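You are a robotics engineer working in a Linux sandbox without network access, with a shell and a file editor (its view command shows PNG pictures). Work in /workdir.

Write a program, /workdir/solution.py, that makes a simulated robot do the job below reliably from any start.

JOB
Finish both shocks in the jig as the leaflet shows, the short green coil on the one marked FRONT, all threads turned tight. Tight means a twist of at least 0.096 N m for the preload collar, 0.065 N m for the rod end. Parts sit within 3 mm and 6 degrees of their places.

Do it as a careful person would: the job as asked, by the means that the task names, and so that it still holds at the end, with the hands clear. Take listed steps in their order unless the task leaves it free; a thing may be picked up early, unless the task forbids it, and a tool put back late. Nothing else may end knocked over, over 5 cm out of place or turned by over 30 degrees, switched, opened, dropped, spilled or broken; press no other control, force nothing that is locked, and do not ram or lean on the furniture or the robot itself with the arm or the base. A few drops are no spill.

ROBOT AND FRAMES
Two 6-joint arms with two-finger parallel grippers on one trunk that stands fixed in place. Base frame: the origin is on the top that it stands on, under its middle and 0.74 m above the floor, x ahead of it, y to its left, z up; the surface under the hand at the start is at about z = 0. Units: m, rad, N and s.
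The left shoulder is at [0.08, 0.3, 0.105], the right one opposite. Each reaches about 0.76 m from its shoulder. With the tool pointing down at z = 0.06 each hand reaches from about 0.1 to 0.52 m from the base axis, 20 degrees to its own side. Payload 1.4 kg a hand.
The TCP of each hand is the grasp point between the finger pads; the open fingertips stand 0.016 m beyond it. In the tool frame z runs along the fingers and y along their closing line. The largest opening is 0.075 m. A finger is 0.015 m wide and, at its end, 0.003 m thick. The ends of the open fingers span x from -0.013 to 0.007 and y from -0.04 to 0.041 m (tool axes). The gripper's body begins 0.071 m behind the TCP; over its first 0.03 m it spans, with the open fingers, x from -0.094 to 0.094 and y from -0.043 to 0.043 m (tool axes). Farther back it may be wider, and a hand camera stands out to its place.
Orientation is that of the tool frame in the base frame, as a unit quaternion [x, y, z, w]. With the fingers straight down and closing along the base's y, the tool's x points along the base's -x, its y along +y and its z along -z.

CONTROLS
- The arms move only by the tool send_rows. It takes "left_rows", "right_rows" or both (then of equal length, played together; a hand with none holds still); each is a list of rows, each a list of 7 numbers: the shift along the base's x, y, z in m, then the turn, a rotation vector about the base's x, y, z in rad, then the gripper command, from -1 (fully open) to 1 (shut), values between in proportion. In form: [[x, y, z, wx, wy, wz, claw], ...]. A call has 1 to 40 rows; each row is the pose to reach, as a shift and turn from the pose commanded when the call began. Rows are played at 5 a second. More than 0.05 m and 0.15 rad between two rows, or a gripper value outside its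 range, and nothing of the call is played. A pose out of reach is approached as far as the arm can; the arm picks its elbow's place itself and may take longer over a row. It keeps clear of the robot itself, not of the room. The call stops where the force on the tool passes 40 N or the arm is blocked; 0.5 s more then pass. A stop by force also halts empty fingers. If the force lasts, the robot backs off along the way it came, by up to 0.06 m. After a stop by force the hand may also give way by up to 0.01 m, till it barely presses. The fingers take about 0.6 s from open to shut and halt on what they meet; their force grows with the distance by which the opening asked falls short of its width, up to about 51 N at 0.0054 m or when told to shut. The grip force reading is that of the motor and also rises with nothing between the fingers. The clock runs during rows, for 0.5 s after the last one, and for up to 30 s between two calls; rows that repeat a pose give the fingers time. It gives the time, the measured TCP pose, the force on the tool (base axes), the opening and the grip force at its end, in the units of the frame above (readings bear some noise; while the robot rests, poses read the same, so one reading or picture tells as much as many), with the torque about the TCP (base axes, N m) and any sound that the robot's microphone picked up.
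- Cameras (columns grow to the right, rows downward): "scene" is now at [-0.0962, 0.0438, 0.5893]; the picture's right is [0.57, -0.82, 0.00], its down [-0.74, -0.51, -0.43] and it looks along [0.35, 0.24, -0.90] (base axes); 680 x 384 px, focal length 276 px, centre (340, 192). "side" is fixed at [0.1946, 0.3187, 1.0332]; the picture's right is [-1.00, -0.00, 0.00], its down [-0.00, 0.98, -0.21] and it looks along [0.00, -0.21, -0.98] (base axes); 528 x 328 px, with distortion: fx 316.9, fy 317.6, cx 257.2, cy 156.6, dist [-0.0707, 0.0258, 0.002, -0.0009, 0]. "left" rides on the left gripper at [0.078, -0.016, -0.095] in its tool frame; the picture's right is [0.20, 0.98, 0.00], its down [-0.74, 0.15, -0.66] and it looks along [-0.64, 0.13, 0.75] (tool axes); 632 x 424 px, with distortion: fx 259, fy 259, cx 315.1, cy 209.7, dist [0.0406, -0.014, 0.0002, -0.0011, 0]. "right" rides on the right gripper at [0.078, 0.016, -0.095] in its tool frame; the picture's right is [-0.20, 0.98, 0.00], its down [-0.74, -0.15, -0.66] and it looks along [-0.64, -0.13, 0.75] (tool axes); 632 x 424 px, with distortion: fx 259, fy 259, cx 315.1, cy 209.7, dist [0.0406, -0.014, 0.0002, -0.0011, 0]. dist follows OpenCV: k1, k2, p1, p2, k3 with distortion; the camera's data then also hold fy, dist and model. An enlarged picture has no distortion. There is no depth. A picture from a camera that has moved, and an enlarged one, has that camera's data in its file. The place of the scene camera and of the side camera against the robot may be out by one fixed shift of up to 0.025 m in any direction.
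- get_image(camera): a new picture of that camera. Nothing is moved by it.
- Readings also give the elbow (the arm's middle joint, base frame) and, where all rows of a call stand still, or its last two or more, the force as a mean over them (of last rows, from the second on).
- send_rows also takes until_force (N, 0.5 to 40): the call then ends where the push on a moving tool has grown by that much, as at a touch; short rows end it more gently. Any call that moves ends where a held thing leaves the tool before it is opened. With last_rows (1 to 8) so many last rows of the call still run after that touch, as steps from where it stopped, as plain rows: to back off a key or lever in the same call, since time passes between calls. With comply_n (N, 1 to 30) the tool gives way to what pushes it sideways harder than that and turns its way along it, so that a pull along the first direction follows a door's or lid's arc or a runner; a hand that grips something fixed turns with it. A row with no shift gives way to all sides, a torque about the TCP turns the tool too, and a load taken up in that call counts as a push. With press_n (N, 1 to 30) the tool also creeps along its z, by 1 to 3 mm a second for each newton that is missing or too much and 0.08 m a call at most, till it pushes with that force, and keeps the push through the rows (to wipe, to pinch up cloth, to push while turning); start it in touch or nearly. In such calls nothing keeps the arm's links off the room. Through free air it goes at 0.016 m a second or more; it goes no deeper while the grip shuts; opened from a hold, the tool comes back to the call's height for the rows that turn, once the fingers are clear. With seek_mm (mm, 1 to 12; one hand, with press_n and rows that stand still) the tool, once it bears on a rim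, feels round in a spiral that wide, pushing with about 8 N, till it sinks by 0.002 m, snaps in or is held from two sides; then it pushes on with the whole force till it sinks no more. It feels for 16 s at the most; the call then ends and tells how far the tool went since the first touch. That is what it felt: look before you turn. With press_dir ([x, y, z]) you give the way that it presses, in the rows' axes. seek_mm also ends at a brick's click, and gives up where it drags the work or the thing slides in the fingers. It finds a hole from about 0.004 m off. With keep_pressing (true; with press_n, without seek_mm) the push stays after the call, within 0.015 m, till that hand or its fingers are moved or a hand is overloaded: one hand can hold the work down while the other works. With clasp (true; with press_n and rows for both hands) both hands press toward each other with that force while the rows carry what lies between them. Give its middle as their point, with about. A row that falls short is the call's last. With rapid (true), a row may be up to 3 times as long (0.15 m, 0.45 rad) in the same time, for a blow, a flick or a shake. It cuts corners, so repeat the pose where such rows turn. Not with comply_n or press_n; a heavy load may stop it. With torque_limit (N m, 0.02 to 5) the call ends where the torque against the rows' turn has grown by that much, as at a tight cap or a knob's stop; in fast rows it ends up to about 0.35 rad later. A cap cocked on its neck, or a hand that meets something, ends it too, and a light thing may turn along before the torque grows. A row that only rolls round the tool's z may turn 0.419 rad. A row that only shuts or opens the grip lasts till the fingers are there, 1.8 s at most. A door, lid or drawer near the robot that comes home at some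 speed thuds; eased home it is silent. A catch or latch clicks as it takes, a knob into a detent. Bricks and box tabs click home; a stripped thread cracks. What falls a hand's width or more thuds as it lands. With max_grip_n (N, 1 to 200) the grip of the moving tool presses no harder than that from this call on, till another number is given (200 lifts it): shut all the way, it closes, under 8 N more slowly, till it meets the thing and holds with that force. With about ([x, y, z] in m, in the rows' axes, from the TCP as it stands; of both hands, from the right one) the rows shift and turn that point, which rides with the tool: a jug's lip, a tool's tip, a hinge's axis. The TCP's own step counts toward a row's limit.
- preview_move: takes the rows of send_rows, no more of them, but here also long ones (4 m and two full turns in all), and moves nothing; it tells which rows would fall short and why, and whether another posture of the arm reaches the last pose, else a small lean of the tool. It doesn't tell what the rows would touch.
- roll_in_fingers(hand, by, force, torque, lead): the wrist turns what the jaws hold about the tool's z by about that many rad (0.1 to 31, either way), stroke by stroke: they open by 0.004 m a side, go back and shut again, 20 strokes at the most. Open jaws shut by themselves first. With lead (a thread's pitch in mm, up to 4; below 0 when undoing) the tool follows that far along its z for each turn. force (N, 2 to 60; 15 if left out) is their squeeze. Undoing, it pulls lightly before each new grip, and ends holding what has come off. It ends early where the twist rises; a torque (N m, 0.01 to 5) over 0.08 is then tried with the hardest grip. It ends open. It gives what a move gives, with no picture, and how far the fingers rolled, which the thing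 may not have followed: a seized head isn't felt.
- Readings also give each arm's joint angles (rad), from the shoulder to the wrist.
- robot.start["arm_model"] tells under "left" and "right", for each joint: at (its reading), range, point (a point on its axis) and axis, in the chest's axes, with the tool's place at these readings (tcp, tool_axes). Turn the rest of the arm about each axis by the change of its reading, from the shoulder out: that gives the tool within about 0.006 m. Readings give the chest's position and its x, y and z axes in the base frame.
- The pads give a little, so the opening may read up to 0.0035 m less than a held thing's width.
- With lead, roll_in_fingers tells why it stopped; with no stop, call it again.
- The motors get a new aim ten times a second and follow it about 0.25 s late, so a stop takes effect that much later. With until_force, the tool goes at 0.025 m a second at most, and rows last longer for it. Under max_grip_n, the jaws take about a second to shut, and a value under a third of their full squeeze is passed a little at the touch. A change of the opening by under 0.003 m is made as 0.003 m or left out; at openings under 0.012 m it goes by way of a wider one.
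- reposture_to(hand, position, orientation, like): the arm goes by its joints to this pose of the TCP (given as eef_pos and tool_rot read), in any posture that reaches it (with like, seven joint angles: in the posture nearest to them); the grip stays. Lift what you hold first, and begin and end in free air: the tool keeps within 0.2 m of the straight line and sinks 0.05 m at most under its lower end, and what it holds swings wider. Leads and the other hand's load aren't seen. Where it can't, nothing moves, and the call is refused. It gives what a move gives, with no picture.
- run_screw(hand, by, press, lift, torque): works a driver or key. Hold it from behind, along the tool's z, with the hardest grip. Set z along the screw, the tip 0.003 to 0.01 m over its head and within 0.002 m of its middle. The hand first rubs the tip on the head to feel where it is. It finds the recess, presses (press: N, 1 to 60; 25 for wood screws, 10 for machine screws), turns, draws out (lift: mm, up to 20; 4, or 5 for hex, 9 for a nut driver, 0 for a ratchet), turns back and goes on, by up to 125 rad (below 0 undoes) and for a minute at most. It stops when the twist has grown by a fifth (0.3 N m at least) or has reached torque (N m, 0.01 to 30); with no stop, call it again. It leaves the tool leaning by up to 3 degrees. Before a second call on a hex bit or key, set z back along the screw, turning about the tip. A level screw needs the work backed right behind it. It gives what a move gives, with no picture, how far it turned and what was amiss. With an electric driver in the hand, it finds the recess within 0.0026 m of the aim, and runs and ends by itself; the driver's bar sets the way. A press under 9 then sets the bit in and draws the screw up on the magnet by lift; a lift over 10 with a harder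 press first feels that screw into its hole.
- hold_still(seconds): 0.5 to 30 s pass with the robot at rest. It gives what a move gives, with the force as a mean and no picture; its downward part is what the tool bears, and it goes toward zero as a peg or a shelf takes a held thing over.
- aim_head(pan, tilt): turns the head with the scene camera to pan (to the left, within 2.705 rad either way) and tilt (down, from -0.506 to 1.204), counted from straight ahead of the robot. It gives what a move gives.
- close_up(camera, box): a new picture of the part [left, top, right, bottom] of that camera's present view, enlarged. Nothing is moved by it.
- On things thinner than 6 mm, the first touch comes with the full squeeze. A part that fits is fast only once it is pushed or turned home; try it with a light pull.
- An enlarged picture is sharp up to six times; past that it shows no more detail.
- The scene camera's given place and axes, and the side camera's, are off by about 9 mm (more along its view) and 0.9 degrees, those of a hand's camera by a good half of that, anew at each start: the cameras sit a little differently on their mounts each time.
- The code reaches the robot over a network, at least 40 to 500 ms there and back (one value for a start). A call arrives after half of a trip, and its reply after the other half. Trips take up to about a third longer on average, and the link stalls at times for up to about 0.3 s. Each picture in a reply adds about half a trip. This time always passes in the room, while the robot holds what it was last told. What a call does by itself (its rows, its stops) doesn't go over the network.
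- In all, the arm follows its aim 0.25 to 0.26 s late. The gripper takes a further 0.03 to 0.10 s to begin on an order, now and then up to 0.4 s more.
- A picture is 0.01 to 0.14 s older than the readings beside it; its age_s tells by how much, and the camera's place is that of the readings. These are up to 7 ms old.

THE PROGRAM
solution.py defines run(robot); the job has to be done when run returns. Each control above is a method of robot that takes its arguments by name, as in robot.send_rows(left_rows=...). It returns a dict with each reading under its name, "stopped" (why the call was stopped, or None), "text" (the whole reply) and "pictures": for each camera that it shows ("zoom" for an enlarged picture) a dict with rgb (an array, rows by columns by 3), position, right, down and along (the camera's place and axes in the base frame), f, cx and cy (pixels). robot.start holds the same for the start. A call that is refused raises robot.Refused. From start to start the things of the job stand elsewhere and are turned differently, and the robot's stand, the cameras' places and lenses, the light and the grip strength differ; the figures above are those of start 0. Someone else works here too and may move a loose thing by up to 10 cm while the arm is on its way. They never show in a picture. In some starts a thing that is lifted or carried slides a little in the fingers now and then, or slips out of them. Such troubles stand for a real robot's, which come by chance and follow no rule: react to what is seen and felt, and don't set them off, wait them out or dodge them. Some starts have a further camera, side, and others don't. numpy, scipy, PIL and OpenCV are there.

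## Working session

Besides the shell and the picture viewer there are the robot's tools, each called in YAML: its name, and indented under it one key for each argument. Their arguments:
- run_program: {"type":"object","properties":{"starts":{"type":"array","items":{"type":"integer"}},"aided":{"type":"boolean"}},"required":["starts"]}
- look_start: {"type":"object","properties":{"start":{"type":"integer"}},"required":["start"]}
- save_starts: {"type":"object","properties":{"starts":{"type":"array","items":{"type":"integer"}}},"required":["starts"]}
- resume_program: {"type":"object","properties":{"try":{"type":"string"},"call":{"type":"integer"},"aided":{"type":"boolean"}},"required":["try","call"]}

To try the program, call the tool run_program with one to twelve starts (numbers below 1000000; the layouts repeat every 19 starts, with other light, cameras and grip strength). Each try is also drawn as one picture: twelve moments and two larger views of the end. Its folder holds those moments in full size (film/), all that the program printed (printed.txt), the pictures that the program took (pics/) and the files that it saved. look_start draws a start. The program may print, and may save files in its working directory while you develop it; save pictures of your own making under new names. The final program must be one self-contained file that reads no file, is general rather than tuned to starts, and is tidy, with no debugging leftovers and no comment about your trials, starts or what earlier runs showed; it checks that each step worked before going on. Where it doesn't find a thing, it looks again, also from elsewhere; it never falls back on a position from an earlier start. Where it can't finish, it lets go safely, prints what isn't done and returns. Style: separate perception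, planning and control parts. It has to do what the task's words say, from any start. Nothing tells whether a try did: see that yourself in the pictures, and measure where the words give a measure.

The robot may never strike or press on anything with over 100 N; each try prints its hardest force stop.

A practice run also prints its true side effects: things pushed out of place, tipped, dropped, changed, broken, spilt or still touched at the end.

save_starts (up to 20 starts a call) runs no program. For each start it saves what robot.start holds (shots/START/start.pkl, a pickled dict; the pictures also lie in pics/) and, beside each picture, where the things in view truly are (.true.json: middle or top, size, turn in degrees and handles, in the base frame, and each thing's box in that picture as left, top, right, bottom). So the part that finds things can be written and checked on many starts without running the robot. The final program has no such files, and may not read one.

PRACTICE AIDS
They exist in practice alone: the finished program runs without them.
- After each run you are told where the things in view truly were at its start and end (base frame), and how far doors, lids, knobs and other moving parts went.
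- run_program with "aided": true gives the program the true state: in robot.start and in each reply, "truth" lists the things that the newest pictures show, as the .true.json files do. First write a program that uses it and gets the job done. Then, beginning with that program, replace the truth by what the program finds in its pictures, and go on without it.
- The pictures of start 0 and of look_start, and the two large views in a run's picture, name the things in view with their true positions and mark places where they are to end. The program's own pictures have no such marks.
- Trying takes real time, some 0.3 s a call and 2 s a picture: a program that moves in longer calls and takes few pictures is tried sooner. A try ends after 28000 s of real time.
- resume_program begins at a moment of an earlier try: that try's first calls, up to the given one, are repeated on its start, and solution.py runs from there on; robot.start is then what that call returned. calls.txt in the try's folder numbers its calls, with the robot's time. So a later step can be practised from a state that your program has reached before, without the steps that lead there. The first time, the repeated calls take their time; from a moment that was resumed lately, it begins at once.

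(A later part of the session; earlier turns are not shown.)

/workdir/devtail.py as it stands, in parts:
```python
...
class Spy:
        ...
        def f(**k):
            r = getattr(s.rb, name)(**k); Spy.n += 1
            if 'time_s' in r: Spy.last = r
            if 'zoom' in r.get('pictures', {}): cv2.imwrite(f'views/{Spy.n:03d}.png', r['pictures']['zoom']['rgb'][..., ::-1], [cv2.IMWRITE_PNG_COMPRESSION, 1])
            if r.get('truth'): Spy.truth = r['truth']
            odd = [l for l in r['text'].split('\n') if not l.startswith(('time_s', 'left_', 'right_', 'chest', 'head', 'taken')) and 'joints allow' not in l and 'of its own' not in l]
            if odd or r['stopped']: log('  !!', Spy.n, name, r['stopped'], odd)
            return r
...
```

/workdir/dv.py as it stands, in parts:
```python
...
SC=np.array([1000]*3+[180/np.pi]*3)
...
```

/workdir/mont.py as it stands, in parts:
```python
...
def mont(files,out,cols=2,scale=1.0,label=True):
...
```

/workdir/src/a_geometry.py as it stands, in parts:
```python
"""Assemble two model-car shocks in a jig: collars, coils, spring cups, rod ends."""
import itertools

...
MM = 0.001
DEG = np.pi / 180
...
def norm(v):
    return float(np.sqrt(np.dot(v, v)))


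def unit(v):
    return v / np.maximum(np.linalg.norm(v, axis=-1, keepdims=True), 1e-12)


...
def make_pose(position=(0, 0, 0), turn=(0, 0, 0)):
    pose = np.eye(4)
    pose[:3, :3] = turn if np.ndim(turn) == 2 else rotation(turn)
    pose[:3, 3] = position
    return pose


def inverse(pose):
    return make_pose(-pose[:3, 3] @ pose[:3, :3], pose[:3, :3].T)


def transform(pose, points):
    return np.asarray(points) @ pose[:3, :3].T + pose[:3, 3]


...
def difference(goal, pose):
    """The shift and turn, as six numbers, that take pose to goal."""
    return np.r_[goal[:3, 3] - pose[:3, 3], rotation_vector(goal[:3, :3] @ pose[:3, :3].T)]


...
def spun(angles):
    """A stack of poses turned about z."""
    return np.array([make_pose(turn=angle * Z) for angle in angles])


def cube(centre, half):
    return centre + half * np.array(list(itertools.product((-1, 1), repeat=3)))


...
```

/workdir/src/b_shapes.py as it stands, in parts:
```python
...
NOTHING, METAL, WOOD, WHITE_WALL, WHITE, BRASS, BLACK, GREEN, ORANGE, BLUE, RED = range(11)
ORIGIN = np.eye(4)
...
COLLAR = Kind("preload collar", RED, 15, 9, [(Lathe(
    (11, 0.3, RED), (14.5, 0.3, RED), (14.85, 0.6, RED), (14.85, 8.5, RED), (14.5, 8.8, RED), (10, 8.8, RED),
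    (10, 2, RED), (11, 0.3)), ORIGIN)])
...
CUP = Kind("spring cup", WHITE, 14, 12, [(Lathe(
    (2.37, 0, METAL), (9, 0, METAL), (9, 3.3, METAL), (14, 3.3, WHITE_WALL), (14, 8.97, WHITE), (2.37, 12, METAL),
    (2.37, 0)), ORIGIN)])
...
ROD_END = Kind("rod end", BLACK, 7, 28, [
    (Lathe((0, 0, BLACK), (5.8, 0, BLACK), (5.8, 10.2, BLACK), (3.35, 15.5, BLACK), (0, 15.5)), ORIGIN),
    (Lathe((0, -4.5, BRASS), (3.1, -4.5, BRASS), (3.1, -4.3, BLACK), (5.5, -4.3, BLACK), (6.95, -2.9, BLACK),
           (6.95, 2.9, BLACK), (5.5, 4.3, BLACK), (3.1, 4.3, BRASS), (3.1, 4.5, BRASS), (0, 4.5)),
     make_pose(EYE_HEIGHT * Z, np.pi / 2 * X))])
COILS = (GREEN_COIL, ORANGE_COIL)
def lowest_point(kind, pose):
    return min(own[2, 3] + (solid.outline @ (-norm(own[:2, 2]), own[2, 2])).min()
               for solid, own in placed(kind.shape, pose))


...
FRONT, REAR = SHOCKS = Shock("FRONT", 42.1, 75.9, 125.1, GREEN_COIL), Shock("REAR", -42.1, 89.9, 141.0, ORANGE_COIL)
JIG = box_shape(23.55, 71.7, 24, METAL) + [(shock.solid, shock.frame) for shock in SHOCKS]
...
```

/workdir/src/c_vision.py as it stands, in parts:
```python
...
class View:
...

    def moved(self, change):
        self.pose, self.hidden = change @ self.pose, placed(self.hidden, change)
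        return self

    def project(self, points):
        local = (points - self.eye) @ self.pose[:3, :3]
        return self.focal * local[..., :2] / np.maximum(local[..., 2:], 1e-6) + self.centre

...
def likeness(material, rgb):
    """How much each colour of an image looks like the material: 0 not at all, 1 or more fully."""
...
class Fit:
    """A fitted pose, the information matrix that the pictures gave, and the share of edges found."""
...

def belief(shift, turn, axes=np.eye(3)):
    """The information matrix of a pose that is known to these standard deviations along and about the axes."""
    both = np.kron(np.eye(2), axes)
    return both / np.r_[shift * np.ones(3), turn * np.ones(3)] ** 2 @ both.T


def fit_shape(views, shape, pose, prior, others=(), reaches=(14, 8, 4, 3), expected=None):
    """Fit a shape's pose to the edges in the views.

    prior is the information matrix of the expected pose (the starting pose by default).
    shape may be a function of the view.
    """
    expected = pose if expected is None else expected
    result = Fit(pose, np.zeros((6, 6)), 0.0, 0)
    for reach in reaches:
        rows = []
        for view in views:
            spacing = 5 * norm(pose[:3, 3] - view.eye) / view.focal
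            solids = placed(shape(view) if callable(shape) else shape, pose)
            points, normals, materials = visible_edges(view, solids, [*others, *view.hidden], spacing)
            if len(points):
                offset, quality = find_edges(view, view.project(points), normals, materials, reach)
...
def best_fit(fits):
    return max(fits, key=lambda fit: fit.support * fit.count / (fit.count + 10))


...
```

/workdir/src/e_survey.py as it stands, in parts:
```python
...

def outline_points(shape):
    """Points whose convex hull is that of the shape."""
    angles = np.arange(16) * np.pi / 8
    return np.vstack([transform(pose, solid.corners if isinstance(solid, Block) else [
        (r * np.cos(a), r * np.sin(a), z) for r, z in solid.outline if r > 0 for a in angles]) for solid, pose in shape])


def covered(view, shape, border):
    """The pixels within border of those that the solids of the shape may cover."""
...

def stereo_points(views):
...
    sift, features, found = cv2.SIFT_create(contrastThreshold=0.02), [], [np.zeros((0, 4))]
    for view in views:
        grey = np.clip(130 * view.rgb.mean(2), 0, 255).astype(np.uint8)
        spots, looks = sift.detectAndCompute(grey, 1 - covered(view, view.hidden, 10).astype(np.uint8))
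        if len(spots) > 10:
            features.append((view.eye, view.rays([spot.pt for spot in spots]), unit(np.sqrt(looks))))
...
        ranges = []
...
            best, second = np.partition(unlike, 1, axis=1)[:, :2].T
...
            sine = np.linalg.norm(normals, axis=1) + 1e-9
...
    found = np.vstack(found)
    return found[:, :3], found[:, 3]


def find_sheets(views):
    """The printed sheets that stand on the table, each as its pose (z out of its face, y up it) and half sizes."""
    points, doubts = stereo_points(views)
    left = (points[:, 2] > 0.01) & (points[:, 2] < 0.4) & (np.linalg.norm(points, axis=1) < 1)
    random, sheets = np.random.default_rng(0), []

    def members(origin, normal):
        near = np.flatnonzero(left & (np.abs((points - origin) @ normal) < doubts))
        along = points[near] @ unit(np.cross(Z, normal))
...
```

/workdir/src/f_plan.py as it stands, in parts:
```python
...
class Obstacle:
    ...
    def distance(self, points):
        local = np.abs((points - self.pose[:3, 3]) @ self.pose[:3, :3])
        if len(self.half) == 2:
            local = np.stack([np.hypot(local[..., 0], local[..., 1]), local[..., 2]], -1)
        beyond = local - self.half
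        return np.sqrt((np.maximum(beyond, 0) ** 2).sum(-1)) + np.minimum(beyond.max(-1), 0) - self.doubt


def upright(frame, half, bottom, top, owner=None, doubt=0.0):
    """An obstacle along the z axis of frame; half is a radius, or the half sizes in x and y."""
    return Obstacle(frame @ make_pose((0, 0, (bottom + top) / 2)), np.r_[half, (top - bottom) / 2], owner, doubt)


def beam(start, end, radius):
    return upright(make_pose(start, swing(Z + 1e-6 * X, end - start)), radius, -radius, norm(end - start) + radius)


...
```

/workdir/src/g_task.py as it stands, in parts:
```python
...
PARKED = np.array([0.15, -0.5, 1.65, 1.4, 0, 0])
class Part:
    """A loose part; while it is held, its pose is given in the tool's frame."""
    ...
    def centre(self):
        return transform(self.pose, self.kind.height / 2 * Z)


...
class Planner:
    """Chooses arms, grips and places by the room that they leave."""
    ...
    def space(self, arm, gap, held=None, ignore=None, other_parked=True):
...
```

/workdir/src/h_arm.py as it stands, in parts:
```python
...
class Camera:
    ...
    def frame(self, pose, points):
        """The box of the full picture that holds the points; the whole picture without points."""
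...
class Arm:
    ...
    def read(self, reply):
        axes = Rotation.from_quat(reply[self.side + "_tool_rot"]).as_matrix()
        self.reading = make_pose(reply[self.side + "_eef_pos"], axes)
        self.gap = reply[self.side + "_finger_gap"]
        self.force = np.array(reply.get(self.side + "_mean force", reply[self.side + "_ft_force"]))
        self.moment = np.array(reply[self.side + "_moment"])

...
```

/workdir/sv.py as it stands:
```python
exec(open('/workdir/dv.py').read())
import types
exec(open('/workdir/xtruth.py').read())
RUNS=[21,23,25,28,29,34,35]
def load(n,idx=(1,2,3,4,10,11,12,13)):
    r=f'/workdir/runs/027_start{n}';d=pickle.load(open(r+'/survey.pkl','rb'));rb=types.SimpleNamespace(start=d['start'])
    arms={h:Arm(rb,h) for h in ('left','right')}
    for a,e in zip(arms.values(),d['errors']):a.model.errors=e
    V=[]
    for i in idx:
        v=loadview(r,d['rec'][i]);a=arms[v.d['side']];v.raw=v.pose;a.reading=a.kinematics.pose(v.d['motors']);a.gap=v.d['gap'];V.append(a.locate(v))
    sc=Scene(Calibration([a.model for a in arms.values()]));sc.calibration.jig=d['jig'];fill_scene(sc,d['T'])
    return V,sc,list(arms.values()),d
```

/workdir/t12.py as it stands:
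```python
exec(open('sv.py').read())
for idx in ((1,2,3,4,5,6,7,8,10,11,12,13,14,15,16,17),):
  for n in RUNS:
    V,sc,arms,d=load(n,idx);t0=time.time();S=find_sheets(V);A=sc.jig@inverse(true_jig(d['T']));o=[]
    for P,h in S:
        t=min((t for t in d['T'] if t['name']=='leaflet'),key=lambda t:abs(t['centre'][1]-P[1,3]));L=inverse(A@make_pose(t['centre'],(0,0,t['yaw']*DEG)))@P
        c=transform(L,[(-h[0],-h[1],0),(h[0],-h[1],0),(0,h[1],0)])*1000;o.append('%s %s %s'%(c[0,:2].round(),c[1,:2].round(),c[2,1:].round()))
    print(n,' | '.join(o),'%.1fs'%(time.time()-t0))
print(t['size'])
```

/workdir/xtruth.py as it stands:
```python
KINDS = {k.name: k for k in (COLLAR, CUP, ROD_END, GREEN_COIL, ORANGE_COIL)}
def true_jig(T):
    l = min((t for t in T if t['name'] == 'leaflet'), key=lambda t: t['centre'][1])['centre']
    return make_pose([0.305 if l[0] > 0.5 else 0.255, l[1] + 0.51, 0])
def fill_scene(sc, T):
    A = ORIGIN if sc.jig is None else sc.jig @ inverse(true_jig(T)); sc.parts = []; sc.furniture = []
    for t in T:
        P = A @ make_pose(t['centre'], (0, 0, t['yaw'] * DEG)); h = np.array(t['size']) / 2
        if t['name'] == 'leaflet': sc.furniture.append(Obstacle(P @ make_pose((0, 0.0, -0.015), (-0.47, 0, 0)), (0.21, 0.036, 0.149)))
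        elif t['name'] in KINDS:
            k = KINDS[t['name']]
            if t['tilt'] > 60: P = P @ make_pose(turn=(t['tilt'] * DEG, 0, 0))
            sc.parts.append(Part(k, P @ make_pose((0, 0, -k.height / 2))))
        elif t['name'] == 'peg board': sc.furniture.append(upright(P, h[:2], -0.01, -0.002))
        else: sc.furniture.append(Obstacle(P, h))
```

View /workdir/v/a.png

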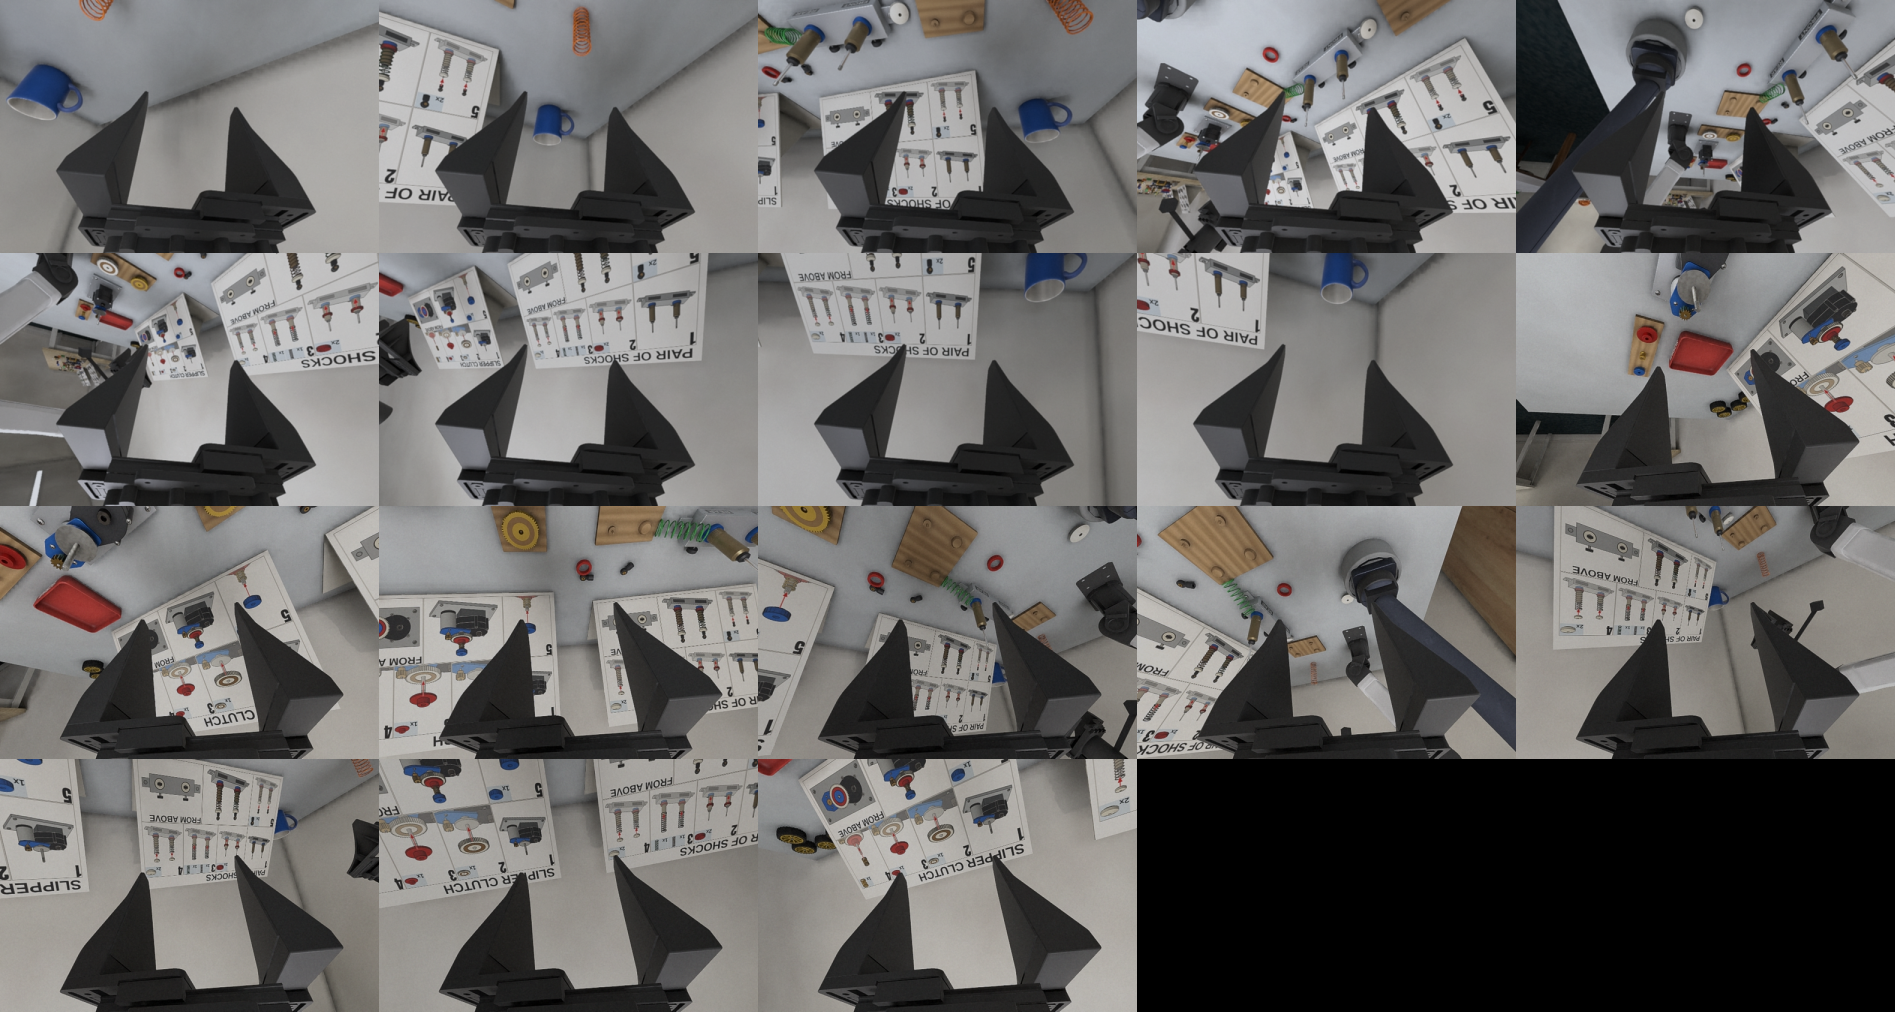

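```bash
cd /workdir && python3 - <<'E'
import re
s=open('src/e_survey.py').read()
a=s.index('def stereo_points'); b=s.index('def find_sheets')
s=s[:a]+'''def stereo_points(views):
    """Points that at least three views show alike, and for each how far off it may be."""
    sift, features, found = cv2.SIFT_create(contrastThreshold=0.02), [], [np.zeros((0, 4))]
    for view in views:
        grey = np.clip(130 * view.rgb.mean(2), 0, 255).astype(np.uint8)
        spots, looks = sift.detectAndCompute(grey, 1 - covered(view, view.hidden, 10).astype(np.uint8))
        if len(spots) > 10:
            features.append((view.eye, view.rays([spot.pt for spot in spots]), unit(np.sqrt(looks))))
    for eye, rays, looks in features if len(features) > 2 else ():
        ranges = []
        for other_eye, other_rays, other_looks in features:
            base = other_eye - eye
            unlike = 1 - looks @ other_looks.T * (np.abs(unit(np.cross(base, rays)) @ other_rays.T) < 0.02)
            best, second = np.partition(unlike, 1, axis=1)[:, :2].T
            partners = other_rays[unlike.argmin(1)]
            normals = np.cross(rays, partners)
            sine = np.linalg.norm(normals, axis=1) + 1e-9
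            distance = (np.cross(base, partners) * normals).sum(1) / sine ** 2
            matched = (best < 0.12) & (best < 0.7 * second) & (sine > 0.1) & (distance > 0.1)
            ranges.append(np.where(matched, [distance, 2 * MM + 1.2 * MM / sine], np.nan))
        distances, doubts = np.moveaxis(ranges, 0, -1)
        agreed = (np.abs(distances[..., None] - distances[:, None]) < np.hypot(doubts[..., None], doubts[:, None]))
        doubts[agreed.sum(2) < 2] = np.inf
        surest = np.arange(len(rays)), doubts.argmin(1)
        found.append(np.c_[eye + rays * distances[surest][:, None], doubts[surest]][doubts[surest] < 1])
    found = np.vstack(found)
    return found[:, :3], found[:, 3]


'''+s[b:]
open('src/e_survey.py','w').write(s)
s=open('t12.py').read().replace("((1,2,3,4,10,11,12,13),(1,2,3,4,5,6,7,10,11,12,13,14,15,16))","((1,2,3,4,5,6,7,8,10,11,12,13,14,15,16,17),)")
open('t12.py','w').write(s)
E
python3 t12.py
```

```text
21 [-238. -104.] [229. -82.] [ 64. 160.] | [-225.  -87.] [ 61. -82.] [ 73. 142.] | [-235.  -96.] [  97. -109.] [ 58. 145.] 2.2s
23 [-233.  -88.] [236. -86.] [ 79. 146.] | [-233.  -87.] [158. -83.] [ 77. 149.] 2.4s
25 [-236.  -98.] [226. -89.] [ 79. 149.] | [-230.  -92.] [  85. -116.] [ 50. 138.] | [-164.  -85.] [ 97. -81.] [43. 76.] 2.2s
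28 [-233.  -89.] [230. -98.] [ 75. 146.] | [-224.  -98.] [  68. -108.] [ 39. 109.] | [-134.  -84.] [ 99. -72.] [ 72. 125.] 1.7s
29 [-233. -102.] [232. -94.] [ 80. 143.] | [-240.  -84.] [  75. -120.] [ 49. 117.] 1.9s
34 [-233.  -88.] [229. -88.] [ 80. 153.] 1.7s
35 [-247.  -94.] [243. -91.] [ 78. 148.] | [-217.  -92.] [106. -72.] [52. 87.] 2.0s
[0.42, 0.193, 0.265]
```

```bash
cd /workdir && cat > t13.py <<'E'
exec(open('sv.py').read())
ims=[]
for n in RUNS[:6]:
    V,sc,arms,d=load(n,(1,2,3,4,5,6,7,8,10,11,12,13,14,15,16,17));P,D=stereo_points(V)
    im=np.full((420,640,3),255,np.uint8);uv=lambda p:(int(300-p[1]*420),int(380-p[0]*420))
    for o in sc.furniture:
        c=transform(o.pose,cube(np.zeros(3),o.half));cv2.polylines(im,[cv2.convexHull(np.array([uv(p) for p in c]))],True,(0,0,0))
    col=cv2.applyColorMap(np.clip(P[:,2]/0.3*255,0,255).astype(np.uint8)[None],cv2.COLORMAP_JET)[0]
    for p,c in zip(P,col): cv2.circle(im,uv(p),1,c.tolist(),-1)
    cv2.putText(im,str(n),(5,20),0,.6,(0,0,0));ims.append(im)
mont(ims,'v/a.png',3,1)
E
python3 t13.py
```

```text
(no output)
```

View /workdir/v/a.png

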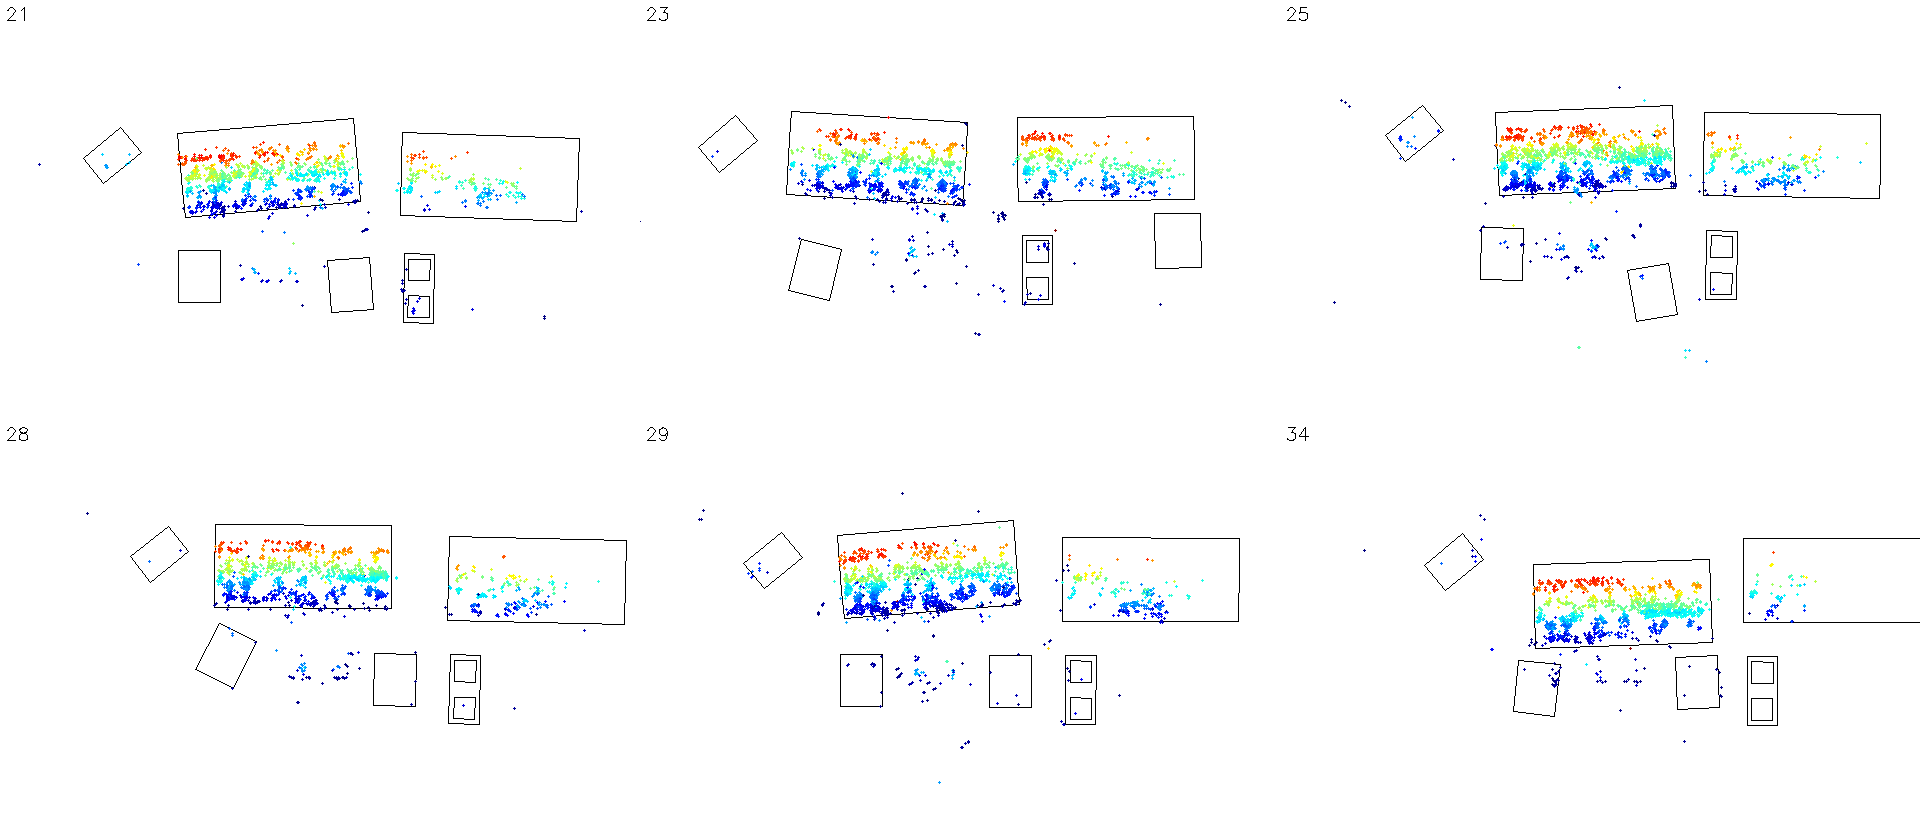

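```bash
cd /workdir && python3 - <<'E'
s=open('src/e_survey.py').read()
a=s.index('def outline_points'); b=s.index('def stereo_points')
s=s[:a].rstrip('\n')+'''

MAP_CORNER, MAP_SIZE = np.array([-0.06, -0.62, 0]), (720, 1240)  # a map of the table has one cell per mm
AROUND = spun(np.arange(16) * np.pi / 8)[:, :3, 0]


def disc(radius):
    return cv2.getStructuringElement(cv2.MORPH_ELLIPSE, (2 * int(radius) + 1,) * 2)


def hulls(shape):
    """For each solid of the shape, points that span its convex hull."""
    return [transform(pose, solid.corners if isinstance(solid, Block) else
                      np.vstack([radius * AROUND + height * Z for radius, height in solid.outline if radius > 0]))
            for solid, pose in shape]


def covered(view, bodies, border):
    """The pixels within border of the hand or of the bodies, each of which is the convex hull of its points."""
    mask = np.zeros(view.rgb.shape[:2], np.uint8)
    for points in [*hulls(view.hidden), *bodies]:
        points = points[(points - view.eye) @ view.pose[:3, 2] > 0.01]
        if len(points) > 2:
            cv2.fillConvexPoly(mask, cv2.convexHull(view.project(points).round().astype(np.int32)), 1)
    return cv2.dilate(mask, disc(border)) > 0


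def to_map(view, image, height):
    """An image of the view laid onto a level; it is 0 where the view doesn't look down on that."""
    lens = np.array([[view.focal, 0, view.centre[0]], [0, view.focal, view.centre[1]], [0, 0, 1]])
    homography = lens @ view.pose[:3, :3].T @ np.c_[MM * Y, MM * X, MAP_CORNER + height * Z - view.eye]
    return cv2.warpPerspective(np.float32(image * view.downward), homography, MAP_SIZE[::-1],
                               flags=cv2.INTER_LINEAR | cv2.WARP_INVERSE_MAP)


def patches(view, material, height, bridge=1, bodies=()):
    """Convex outlines, on a level, of the patches of a material that aren't those of the known bodies."""
    if material == WHITE:
        inside = to_map(view, 1, height) > 0.99
        value = np.uint8(np.clip(130 * to_map(view, view.rgb[..., :2].mean(2), height), 0, 255))
        found = cv2.blur(value, (3, 3)) > 1.07 * cv2.medianBlur(np.where(inside, value, 130).astype(np.uint8), 51)
        found = cv2.morphologyEx(np.uint8(found & (value > 90)), cv2.MORPH_OPEN, disc(3))
    else:
        found = to_map(view, likeness(material, view.rgb), height) > (0.9 if material == BLACK else 0.4)
    found = cv2.morphologyEx(np.uint8(found), cv2.MORPH_CLOSE, disc(bridge))
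    unexplained = to_map(view, ~covered(view, bodies, 2), height) > 0.5
    _, labels, boxes, _ = cv2.connectedComponentsWithStats(found)
    for label in np.flatnonzero(np.bincount(labels[unexplained], minlength=len(boxes)) > 40 + 0.25 * boxes[:, 4])[1:]:
        cells = cv2.convexHull(cv2.findNonZero(np.uint8(labels == label)))[:, 0, ::-1]
        yield MAP_CORNER + np.c_[MM * cells, np.full(len(cells), height)]


def middle_of(outline):
    return 2 * (outline @ AROUND.T).max(-2) @ AROUND / len(AROUND) + outline[..., 0, :] * Z


def find_jig(view):
    """The best fit of the jig to any two blue patches that lie as far apart as the shocks' caps."""
    level, fits = 29 * MM, [NO_FIT]
    caps = [middle_of(outline) for outline in patches(view, BLUE, level, 3) if np.ptp(outline, axis=0).max() < 0.05]
    for front, rear in itertools.permutations(caps, 2):
        scale = 2 * FRONT.frame[1, 3] / norm(front - rear)
        place = view.eye + scale * ((front + rear) / 2 - view.eye) - level * Z
        if 0.78 < scale < 1.28 and norm(place) < 0.5:
            pose = make_pose(place, (np.arctan2(*(front - rear)[1::-1]) - np.pi / 2) * Z)
            reach = int(np.clip(10 * MM * view.focal / norm(place - view.eye), 8, 30))
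            fits.append(fit_shape([view], JIG, pose, belief(0.02, 0.08), (), (reach, reach, reach // 2, 6, 4, 3, 3)))
    return best_fit(fits)


@functools.cache
def ways_to_rest(kind):
    """Poses in which a part may stand, lean or lie on the table, with its middle over the origin."""
    tilts = (98,) if kind is ROD_END else (54, 66, 78, 90) if kind in COILS else (22, 90, 180)
    headings = spun(np.arange(0, 360, 40 if kind in (COLLAR, CUP) else 10) * DEG)
    poses = [ORIGIN] + [heading @ make_pose(turn=tilt * DEG * X) for tilt in tilts
                        for heading in headings[:1 if tilt == 180 else None]]
    poses = np.array(poses) @ make_pose(-kind.height / 2 * Z)
    return np.array([moved(pose, -lowest_point(kind, pose) * Z) for pose in poses])


def guess_parts(view, kind, bodies=()):
    """For each patch with about the outline of this kind of part, the poses that explain it best."""
    level, rests = 5 * MM, ways_to_rest(kind)
    corners = np.vstack(hulls(kind.shape))
    for outline in patches(view, kind.material, level, 8 if kind in COILS else 1, bodies):
        poses, target = rests.copy(), middle_of(outline)
        for _ in range(4):
            rays = corners @ poses[:, :3, :3].transpose(0, 2, 1) + poses[:, None, :3, 3] - view.eye
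            stretch = (level - view.eye[2]) / np.minimum(rays[..., 2:], -0.01)
            shadows = view.eye + stretch * rays
            poses[:, :3, 3] += (target - middle_of(shadows)) / stretch.mean(1)
        misfit = np.abs((shadows @ AROUND.T).max(1) - (outline @ AROUND.T).max(0)).mean(1) / stretch.mean((1, 2))
        misfit[0] -= 0.5 * MM
        if misfit.min() < 2 * MM + 0.06 * kind.height:
            starts = []
            while len(starts) < 3:
                starts.append(poses[misfit.argmin()])
                alike = poses[:, :3, 2] @ starts[-1][:3, 2]
                misfit[(np.abs(alike) if kind in COILS else alike) > (0.5 if kind is ROD_END else 0.95)] = np.inf
            yield starts


'''+s[b:]
s=s.replace("covered(view, view.hidden, 10)","covered(view, (), 10)")
open('src/e_survey.py','w').write(s)
s=open('src/a_geometry.py').read().replace("import itertools","import functools\nimport itertools");open('src/a_geometry.py','w').write(s)
s=open('src/c_vision.py').read()
s=s.replace('''    def moved(self, change):''','''    @functools.cached_property
    def downward(self):
        return self.rays(np.indices(self.size).T)[..., 2] < -0.35

    def moved(self, change):''')
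s=s.replace('''def belief(''','''NO_FIT = Fit(ORIGIN, np.zeros((6, 6)), 0.0, 0)


def belief(''')
s=s.replace("Fit(pose, np.zeros((6, 6)), 0.0, 0)","NO_FIT")
open('src/c_vision.py','w').write(s)
s=open('src/f_plan.py').read()
s=s.replace('''- self.doubt


def upright''','''- self.doubt

    def points(self):
        """Points that fill it."""
        local = np.array(list(itertools.product(np.linspace(-1, 1, 5), repeat=3)))
        if len(self.half) == 2:
            local[:, :2] = unit(local[:, :2])
        return transform(self.pose, local * self.half[[0, -2, -1]])


def upright''')
open('src/f_plan.py','w').write(s)
E
cat > t13.py <<'E'
exec(open('sv.py').read())
for n in RUNS:
    idx=(1,2,3,4,10,11,12,13);V,sc,arms,d=load(n,idx);pl=Planner(sc,arms);parts=sc.parts;sc.parts=[]
    hit={i:[] for i in range(len(parts))};false={k.name[-6:]:0 for k in KINDS.values()};t0=time.time();js=[]
    for v in V:
        a=arms[v.d['side']=='right'];bodies=[o.points() for o in pl.space(a,0).obstacles]
        for k in KINDS.values():
            for st in guess_parts(v,k,bodies):
                c=Part(k,st[0]).centre;m=[i for i,p in enumerate(parts) if p.kind is k and norm(p.centre-c)<0.03]
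                if m: hit[m[0]].append('%d/%d'%(norm(parts[m[0]].centre-c)*1000,min(np.arccos(min(1,abs(s[:3,2]@parts[m[0]].pose[:3,2])))/DEG for s in st)))
                elif norm(c-v.eye)<0.45: false[k.name[-6:]]+=1
        ch=v.raw@inverse(v.pose);v.moved(ch);f=find_jig(v)
        if f.count: e=difference(inverse(ch)@f.pose,sc.jig)*SC;js.append('%.2f/%d e%d,%d'%(f.support,f.count,norm(e[:3]),norm(e[3:])))
    print(n,'%.1fs'%(time.time()-t0),' '.join(p.kind.name.split()[-2 if p.kind in COILS else -1]+':'+','.join(hit[i]) for i,p in enumerate(parts)),list(false.values()));print('   jig',js)
k=arms[0].kinematics
for q in (PARKED,(0,-.3,1.5,1.68,0,0),(0,-.2,1,1.68,0,0)): print(k.pose(np.array(q))[:3,3]*1000,(k.pose(np.array(q))@arms[0].model.mount)[:3,3]*1000)
print(k.lower,k.upper)
E
python3 t13.py
```

```text
21 1.9s green: cup:3/0,4/0 orange: cup:8/0 collar:11/0,7/0,1/0 end:9/17,3/17,26/23,6/7,1/7 collar: end:1/2,2/2 [0, 8, 1, 0, 0]
   jig ['0.91/108 e2,0', '0.83/86 e1,0', '0.65/44 e21,2']
23 1.8s green: cup:6/21,8/21,7/0,3/0,8/0 orange: cup:3/0,10/0 collar:10/0,5/0,15/0,14/0,4/0,6/0 end:7/5,10/14,9/14 collar: end:6/3,4/3,9/3 [0, 5, 2, 0, 1]
   jig ['0.89/93 e3,0', '0.94/93 e1,0', '0.91/93 e5,1', '0.80/55 e10,6']
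25 1.8s green: cup:3/0,12/0,5/0,3/0,3/0 orange: cup:9/0,4/0 collar:1/0,3/0 end: collar: end:1/1,15/1 [0, 7, 0, 0, 0]
   jig ['0.94/103 e6,0', '0.92/94 e1,0', '0.94/101 e3,0', '0.93/93 e1,0', '0.93/105 e2,0']
28 1.9s green: cup:5/0,7/0,4/0,3/0 orange: cup:3/0,8/21 collar: end:4/6 collar:1/0,5/0,4/0,2/0,6/0 end:2/2,4/2,1/7 [0, 5, 0, 0, 0]
   jig ['0.91/85 e5,0', '0.92/98 e2,0', '0.90/101 e6,1', '0.94/97 e2,0', '0.91/93 e2,0', '0.96/105 e5,0']
29 2.0s green: cup:10/0,14/21,7/0,3/0 orange: cup:4/0,5/0,7/0,12/0,8/0 collar: end:19/2,9/2,7/2 collar:1/0,5/0,3/0,6/0 end:4/8,26/1,3/8 [0, 14, 0, 0, 1]
   jig ['0.90/95 e4,0', '0.89/86 e2,0', '0.88/94 e5,0', '0.94/101 e7,0', '0.97/94 e2,0', '0.90/65 e8,0']
34 1.8s green: cup:16/0 orange: cup:3/0,11/0 collar:5/0 end:5/7,0/17 collar: end: [0, 10, 0, 0, 0]
   jig ['0.92/58 e11,1', '0.12/12 e98,80', '0.85/94 e4,0', '0.86/84 e1,0', '0.85/94 e5,1']
35 1.9s green: cup:3/0,9/0,3/0 orange: cup:4/0,6/0 collar:4/0,2/0 end:9/9,2/0,2/9,10/10 collar: end: [0, 13, 0, 0, 1]
   jig ['0.92/102 e6,0', '0.94/95 e0,0', '0.92/99 e5,0', '0.93/91 e0,0', '0.93/105 e4,0']
[278.7  333.06 215.69] [154.4  300.06 251.49]
[256.74 300.01 205.07] [147.4  285.95 280.36]
[321.45 300.01 322.81] [191.42 285.95 349.59]
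[-3.02 -1.54 -0.21 -1.3  -1.54 -2.06] [2.58 2.06 2.81 1.78 1.54 2.06]
```

```bash
cd /workdir && python3 - <<'E'
s=open('src/e_survey.py').read()
s=s.replace("""    for label in np.flatnonzero(np.bincount(labels[unexplained], minlength=len(boxes)) > 40 + 0.25 * boxes[:, 4])[1:]:
""","""    areas = np.bincount(labels[unexplained & (found > 0)], minlength=len(boxes))
    for label in np.flatnonzero(areas > 40 + 0.25 * boxes[:, cv2.CC_STAT_AREA]):
""")
open('src/e_survey.py','w').write(s)
E
python3 t13.py | grep -v jig | head -7
```

```text
21 2.4s green:5/8,3/8,3/8,7/21,7/12 cup:3/0,4/0 orange:2/0 cup:3/0,4/0,8/0 collar:7/0,11/0,7/0,6/0,1/0 end:9/17,3/17,26/23,6/7,1/7 collar:2/0,2/0,2/0,6/0 end:9/2,1/2,10/7,2/2,5/2 [1, 8, 1, 0, 1]
23 2.3s green:25/27,15/18,16/13,21/24,7/12 cup:6/21,8/21,7/0,3/0,8/0 orange:12/13,9/13 cup:3/0,10/0 collar:10/0,5/0,15/0,14/0,6/0,4/0,6/0 end:7/5,10/14,4/14,9/14 collar:14/21,0/0,4/0,2/0,9/0 end:6/3,0/3,4/3,9/3,9/3 [0, 5, 2, 0, 1]
25 2.5s green:8/0,9/0,11/0 cup:3/0,12/0,5/0,3/0,3/0 orange: cup:9/0,4/0 collar:8/0,2/0,6/0,4/0,1/0,3/0 end: collar:2/0,4/0 end:11/8,15/1,1/1,15/1,3/21 [0, 8, 0, 0, 1]
28 2.5s green:26/78,21/0,6/54,29/0 cup:5/0,7/0,4/0,3/0 orange:8/0 cup:3/0,8/21,4/0,9/0 collar:1/0,6/0,3/0,1/0,4/0 end:3/3,4/6 collar:1/0,5/0,4/0,2/0,6/0 end:11/7,2/2,4/2,3/7,1/7,5/7 [0, 5, 0, 0, 1]
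29 2.5s green:12/34,1/23,7/25 cup:10/0,14/21,7/0,3/0 orange:28/12,14/12 cup:4/0,5/0,7/0,12/0,8/0 collar:2/0,4/0,2/0,8/0 end:10/27,19/2,9/2,2/2,7/2 collar:4/0,1/0,5/0,10/0,3/0,6/0 end:9/8,4/8,2/1,26/1,3/8 [0, 15, 1, 1, 4]
34 2.3s green:17/13,10/13,8/13 cup:5/0,16/0 orange:17/0,8/0,1/0 cup:3/0,11/0,6/0,1/0,6/0 collar:3/21,6/0,5/0 end:5/7,0/17 collar:7/0,11/0 end: [0, 10, 2, 0, 0]
35 2.5s green:13/0 cup:3/0,9/0,3/0 orange:28/0 cup:4/0,4/0,3/0,6/0 collar:8/0,4/0,2/0 end:9/9,2/0,2/9,10/10 collar:10/0,1/0,5/0,6/0,1/0,4/0 end:2/20,8/20 [0, 13, 1, 0, 2]
```

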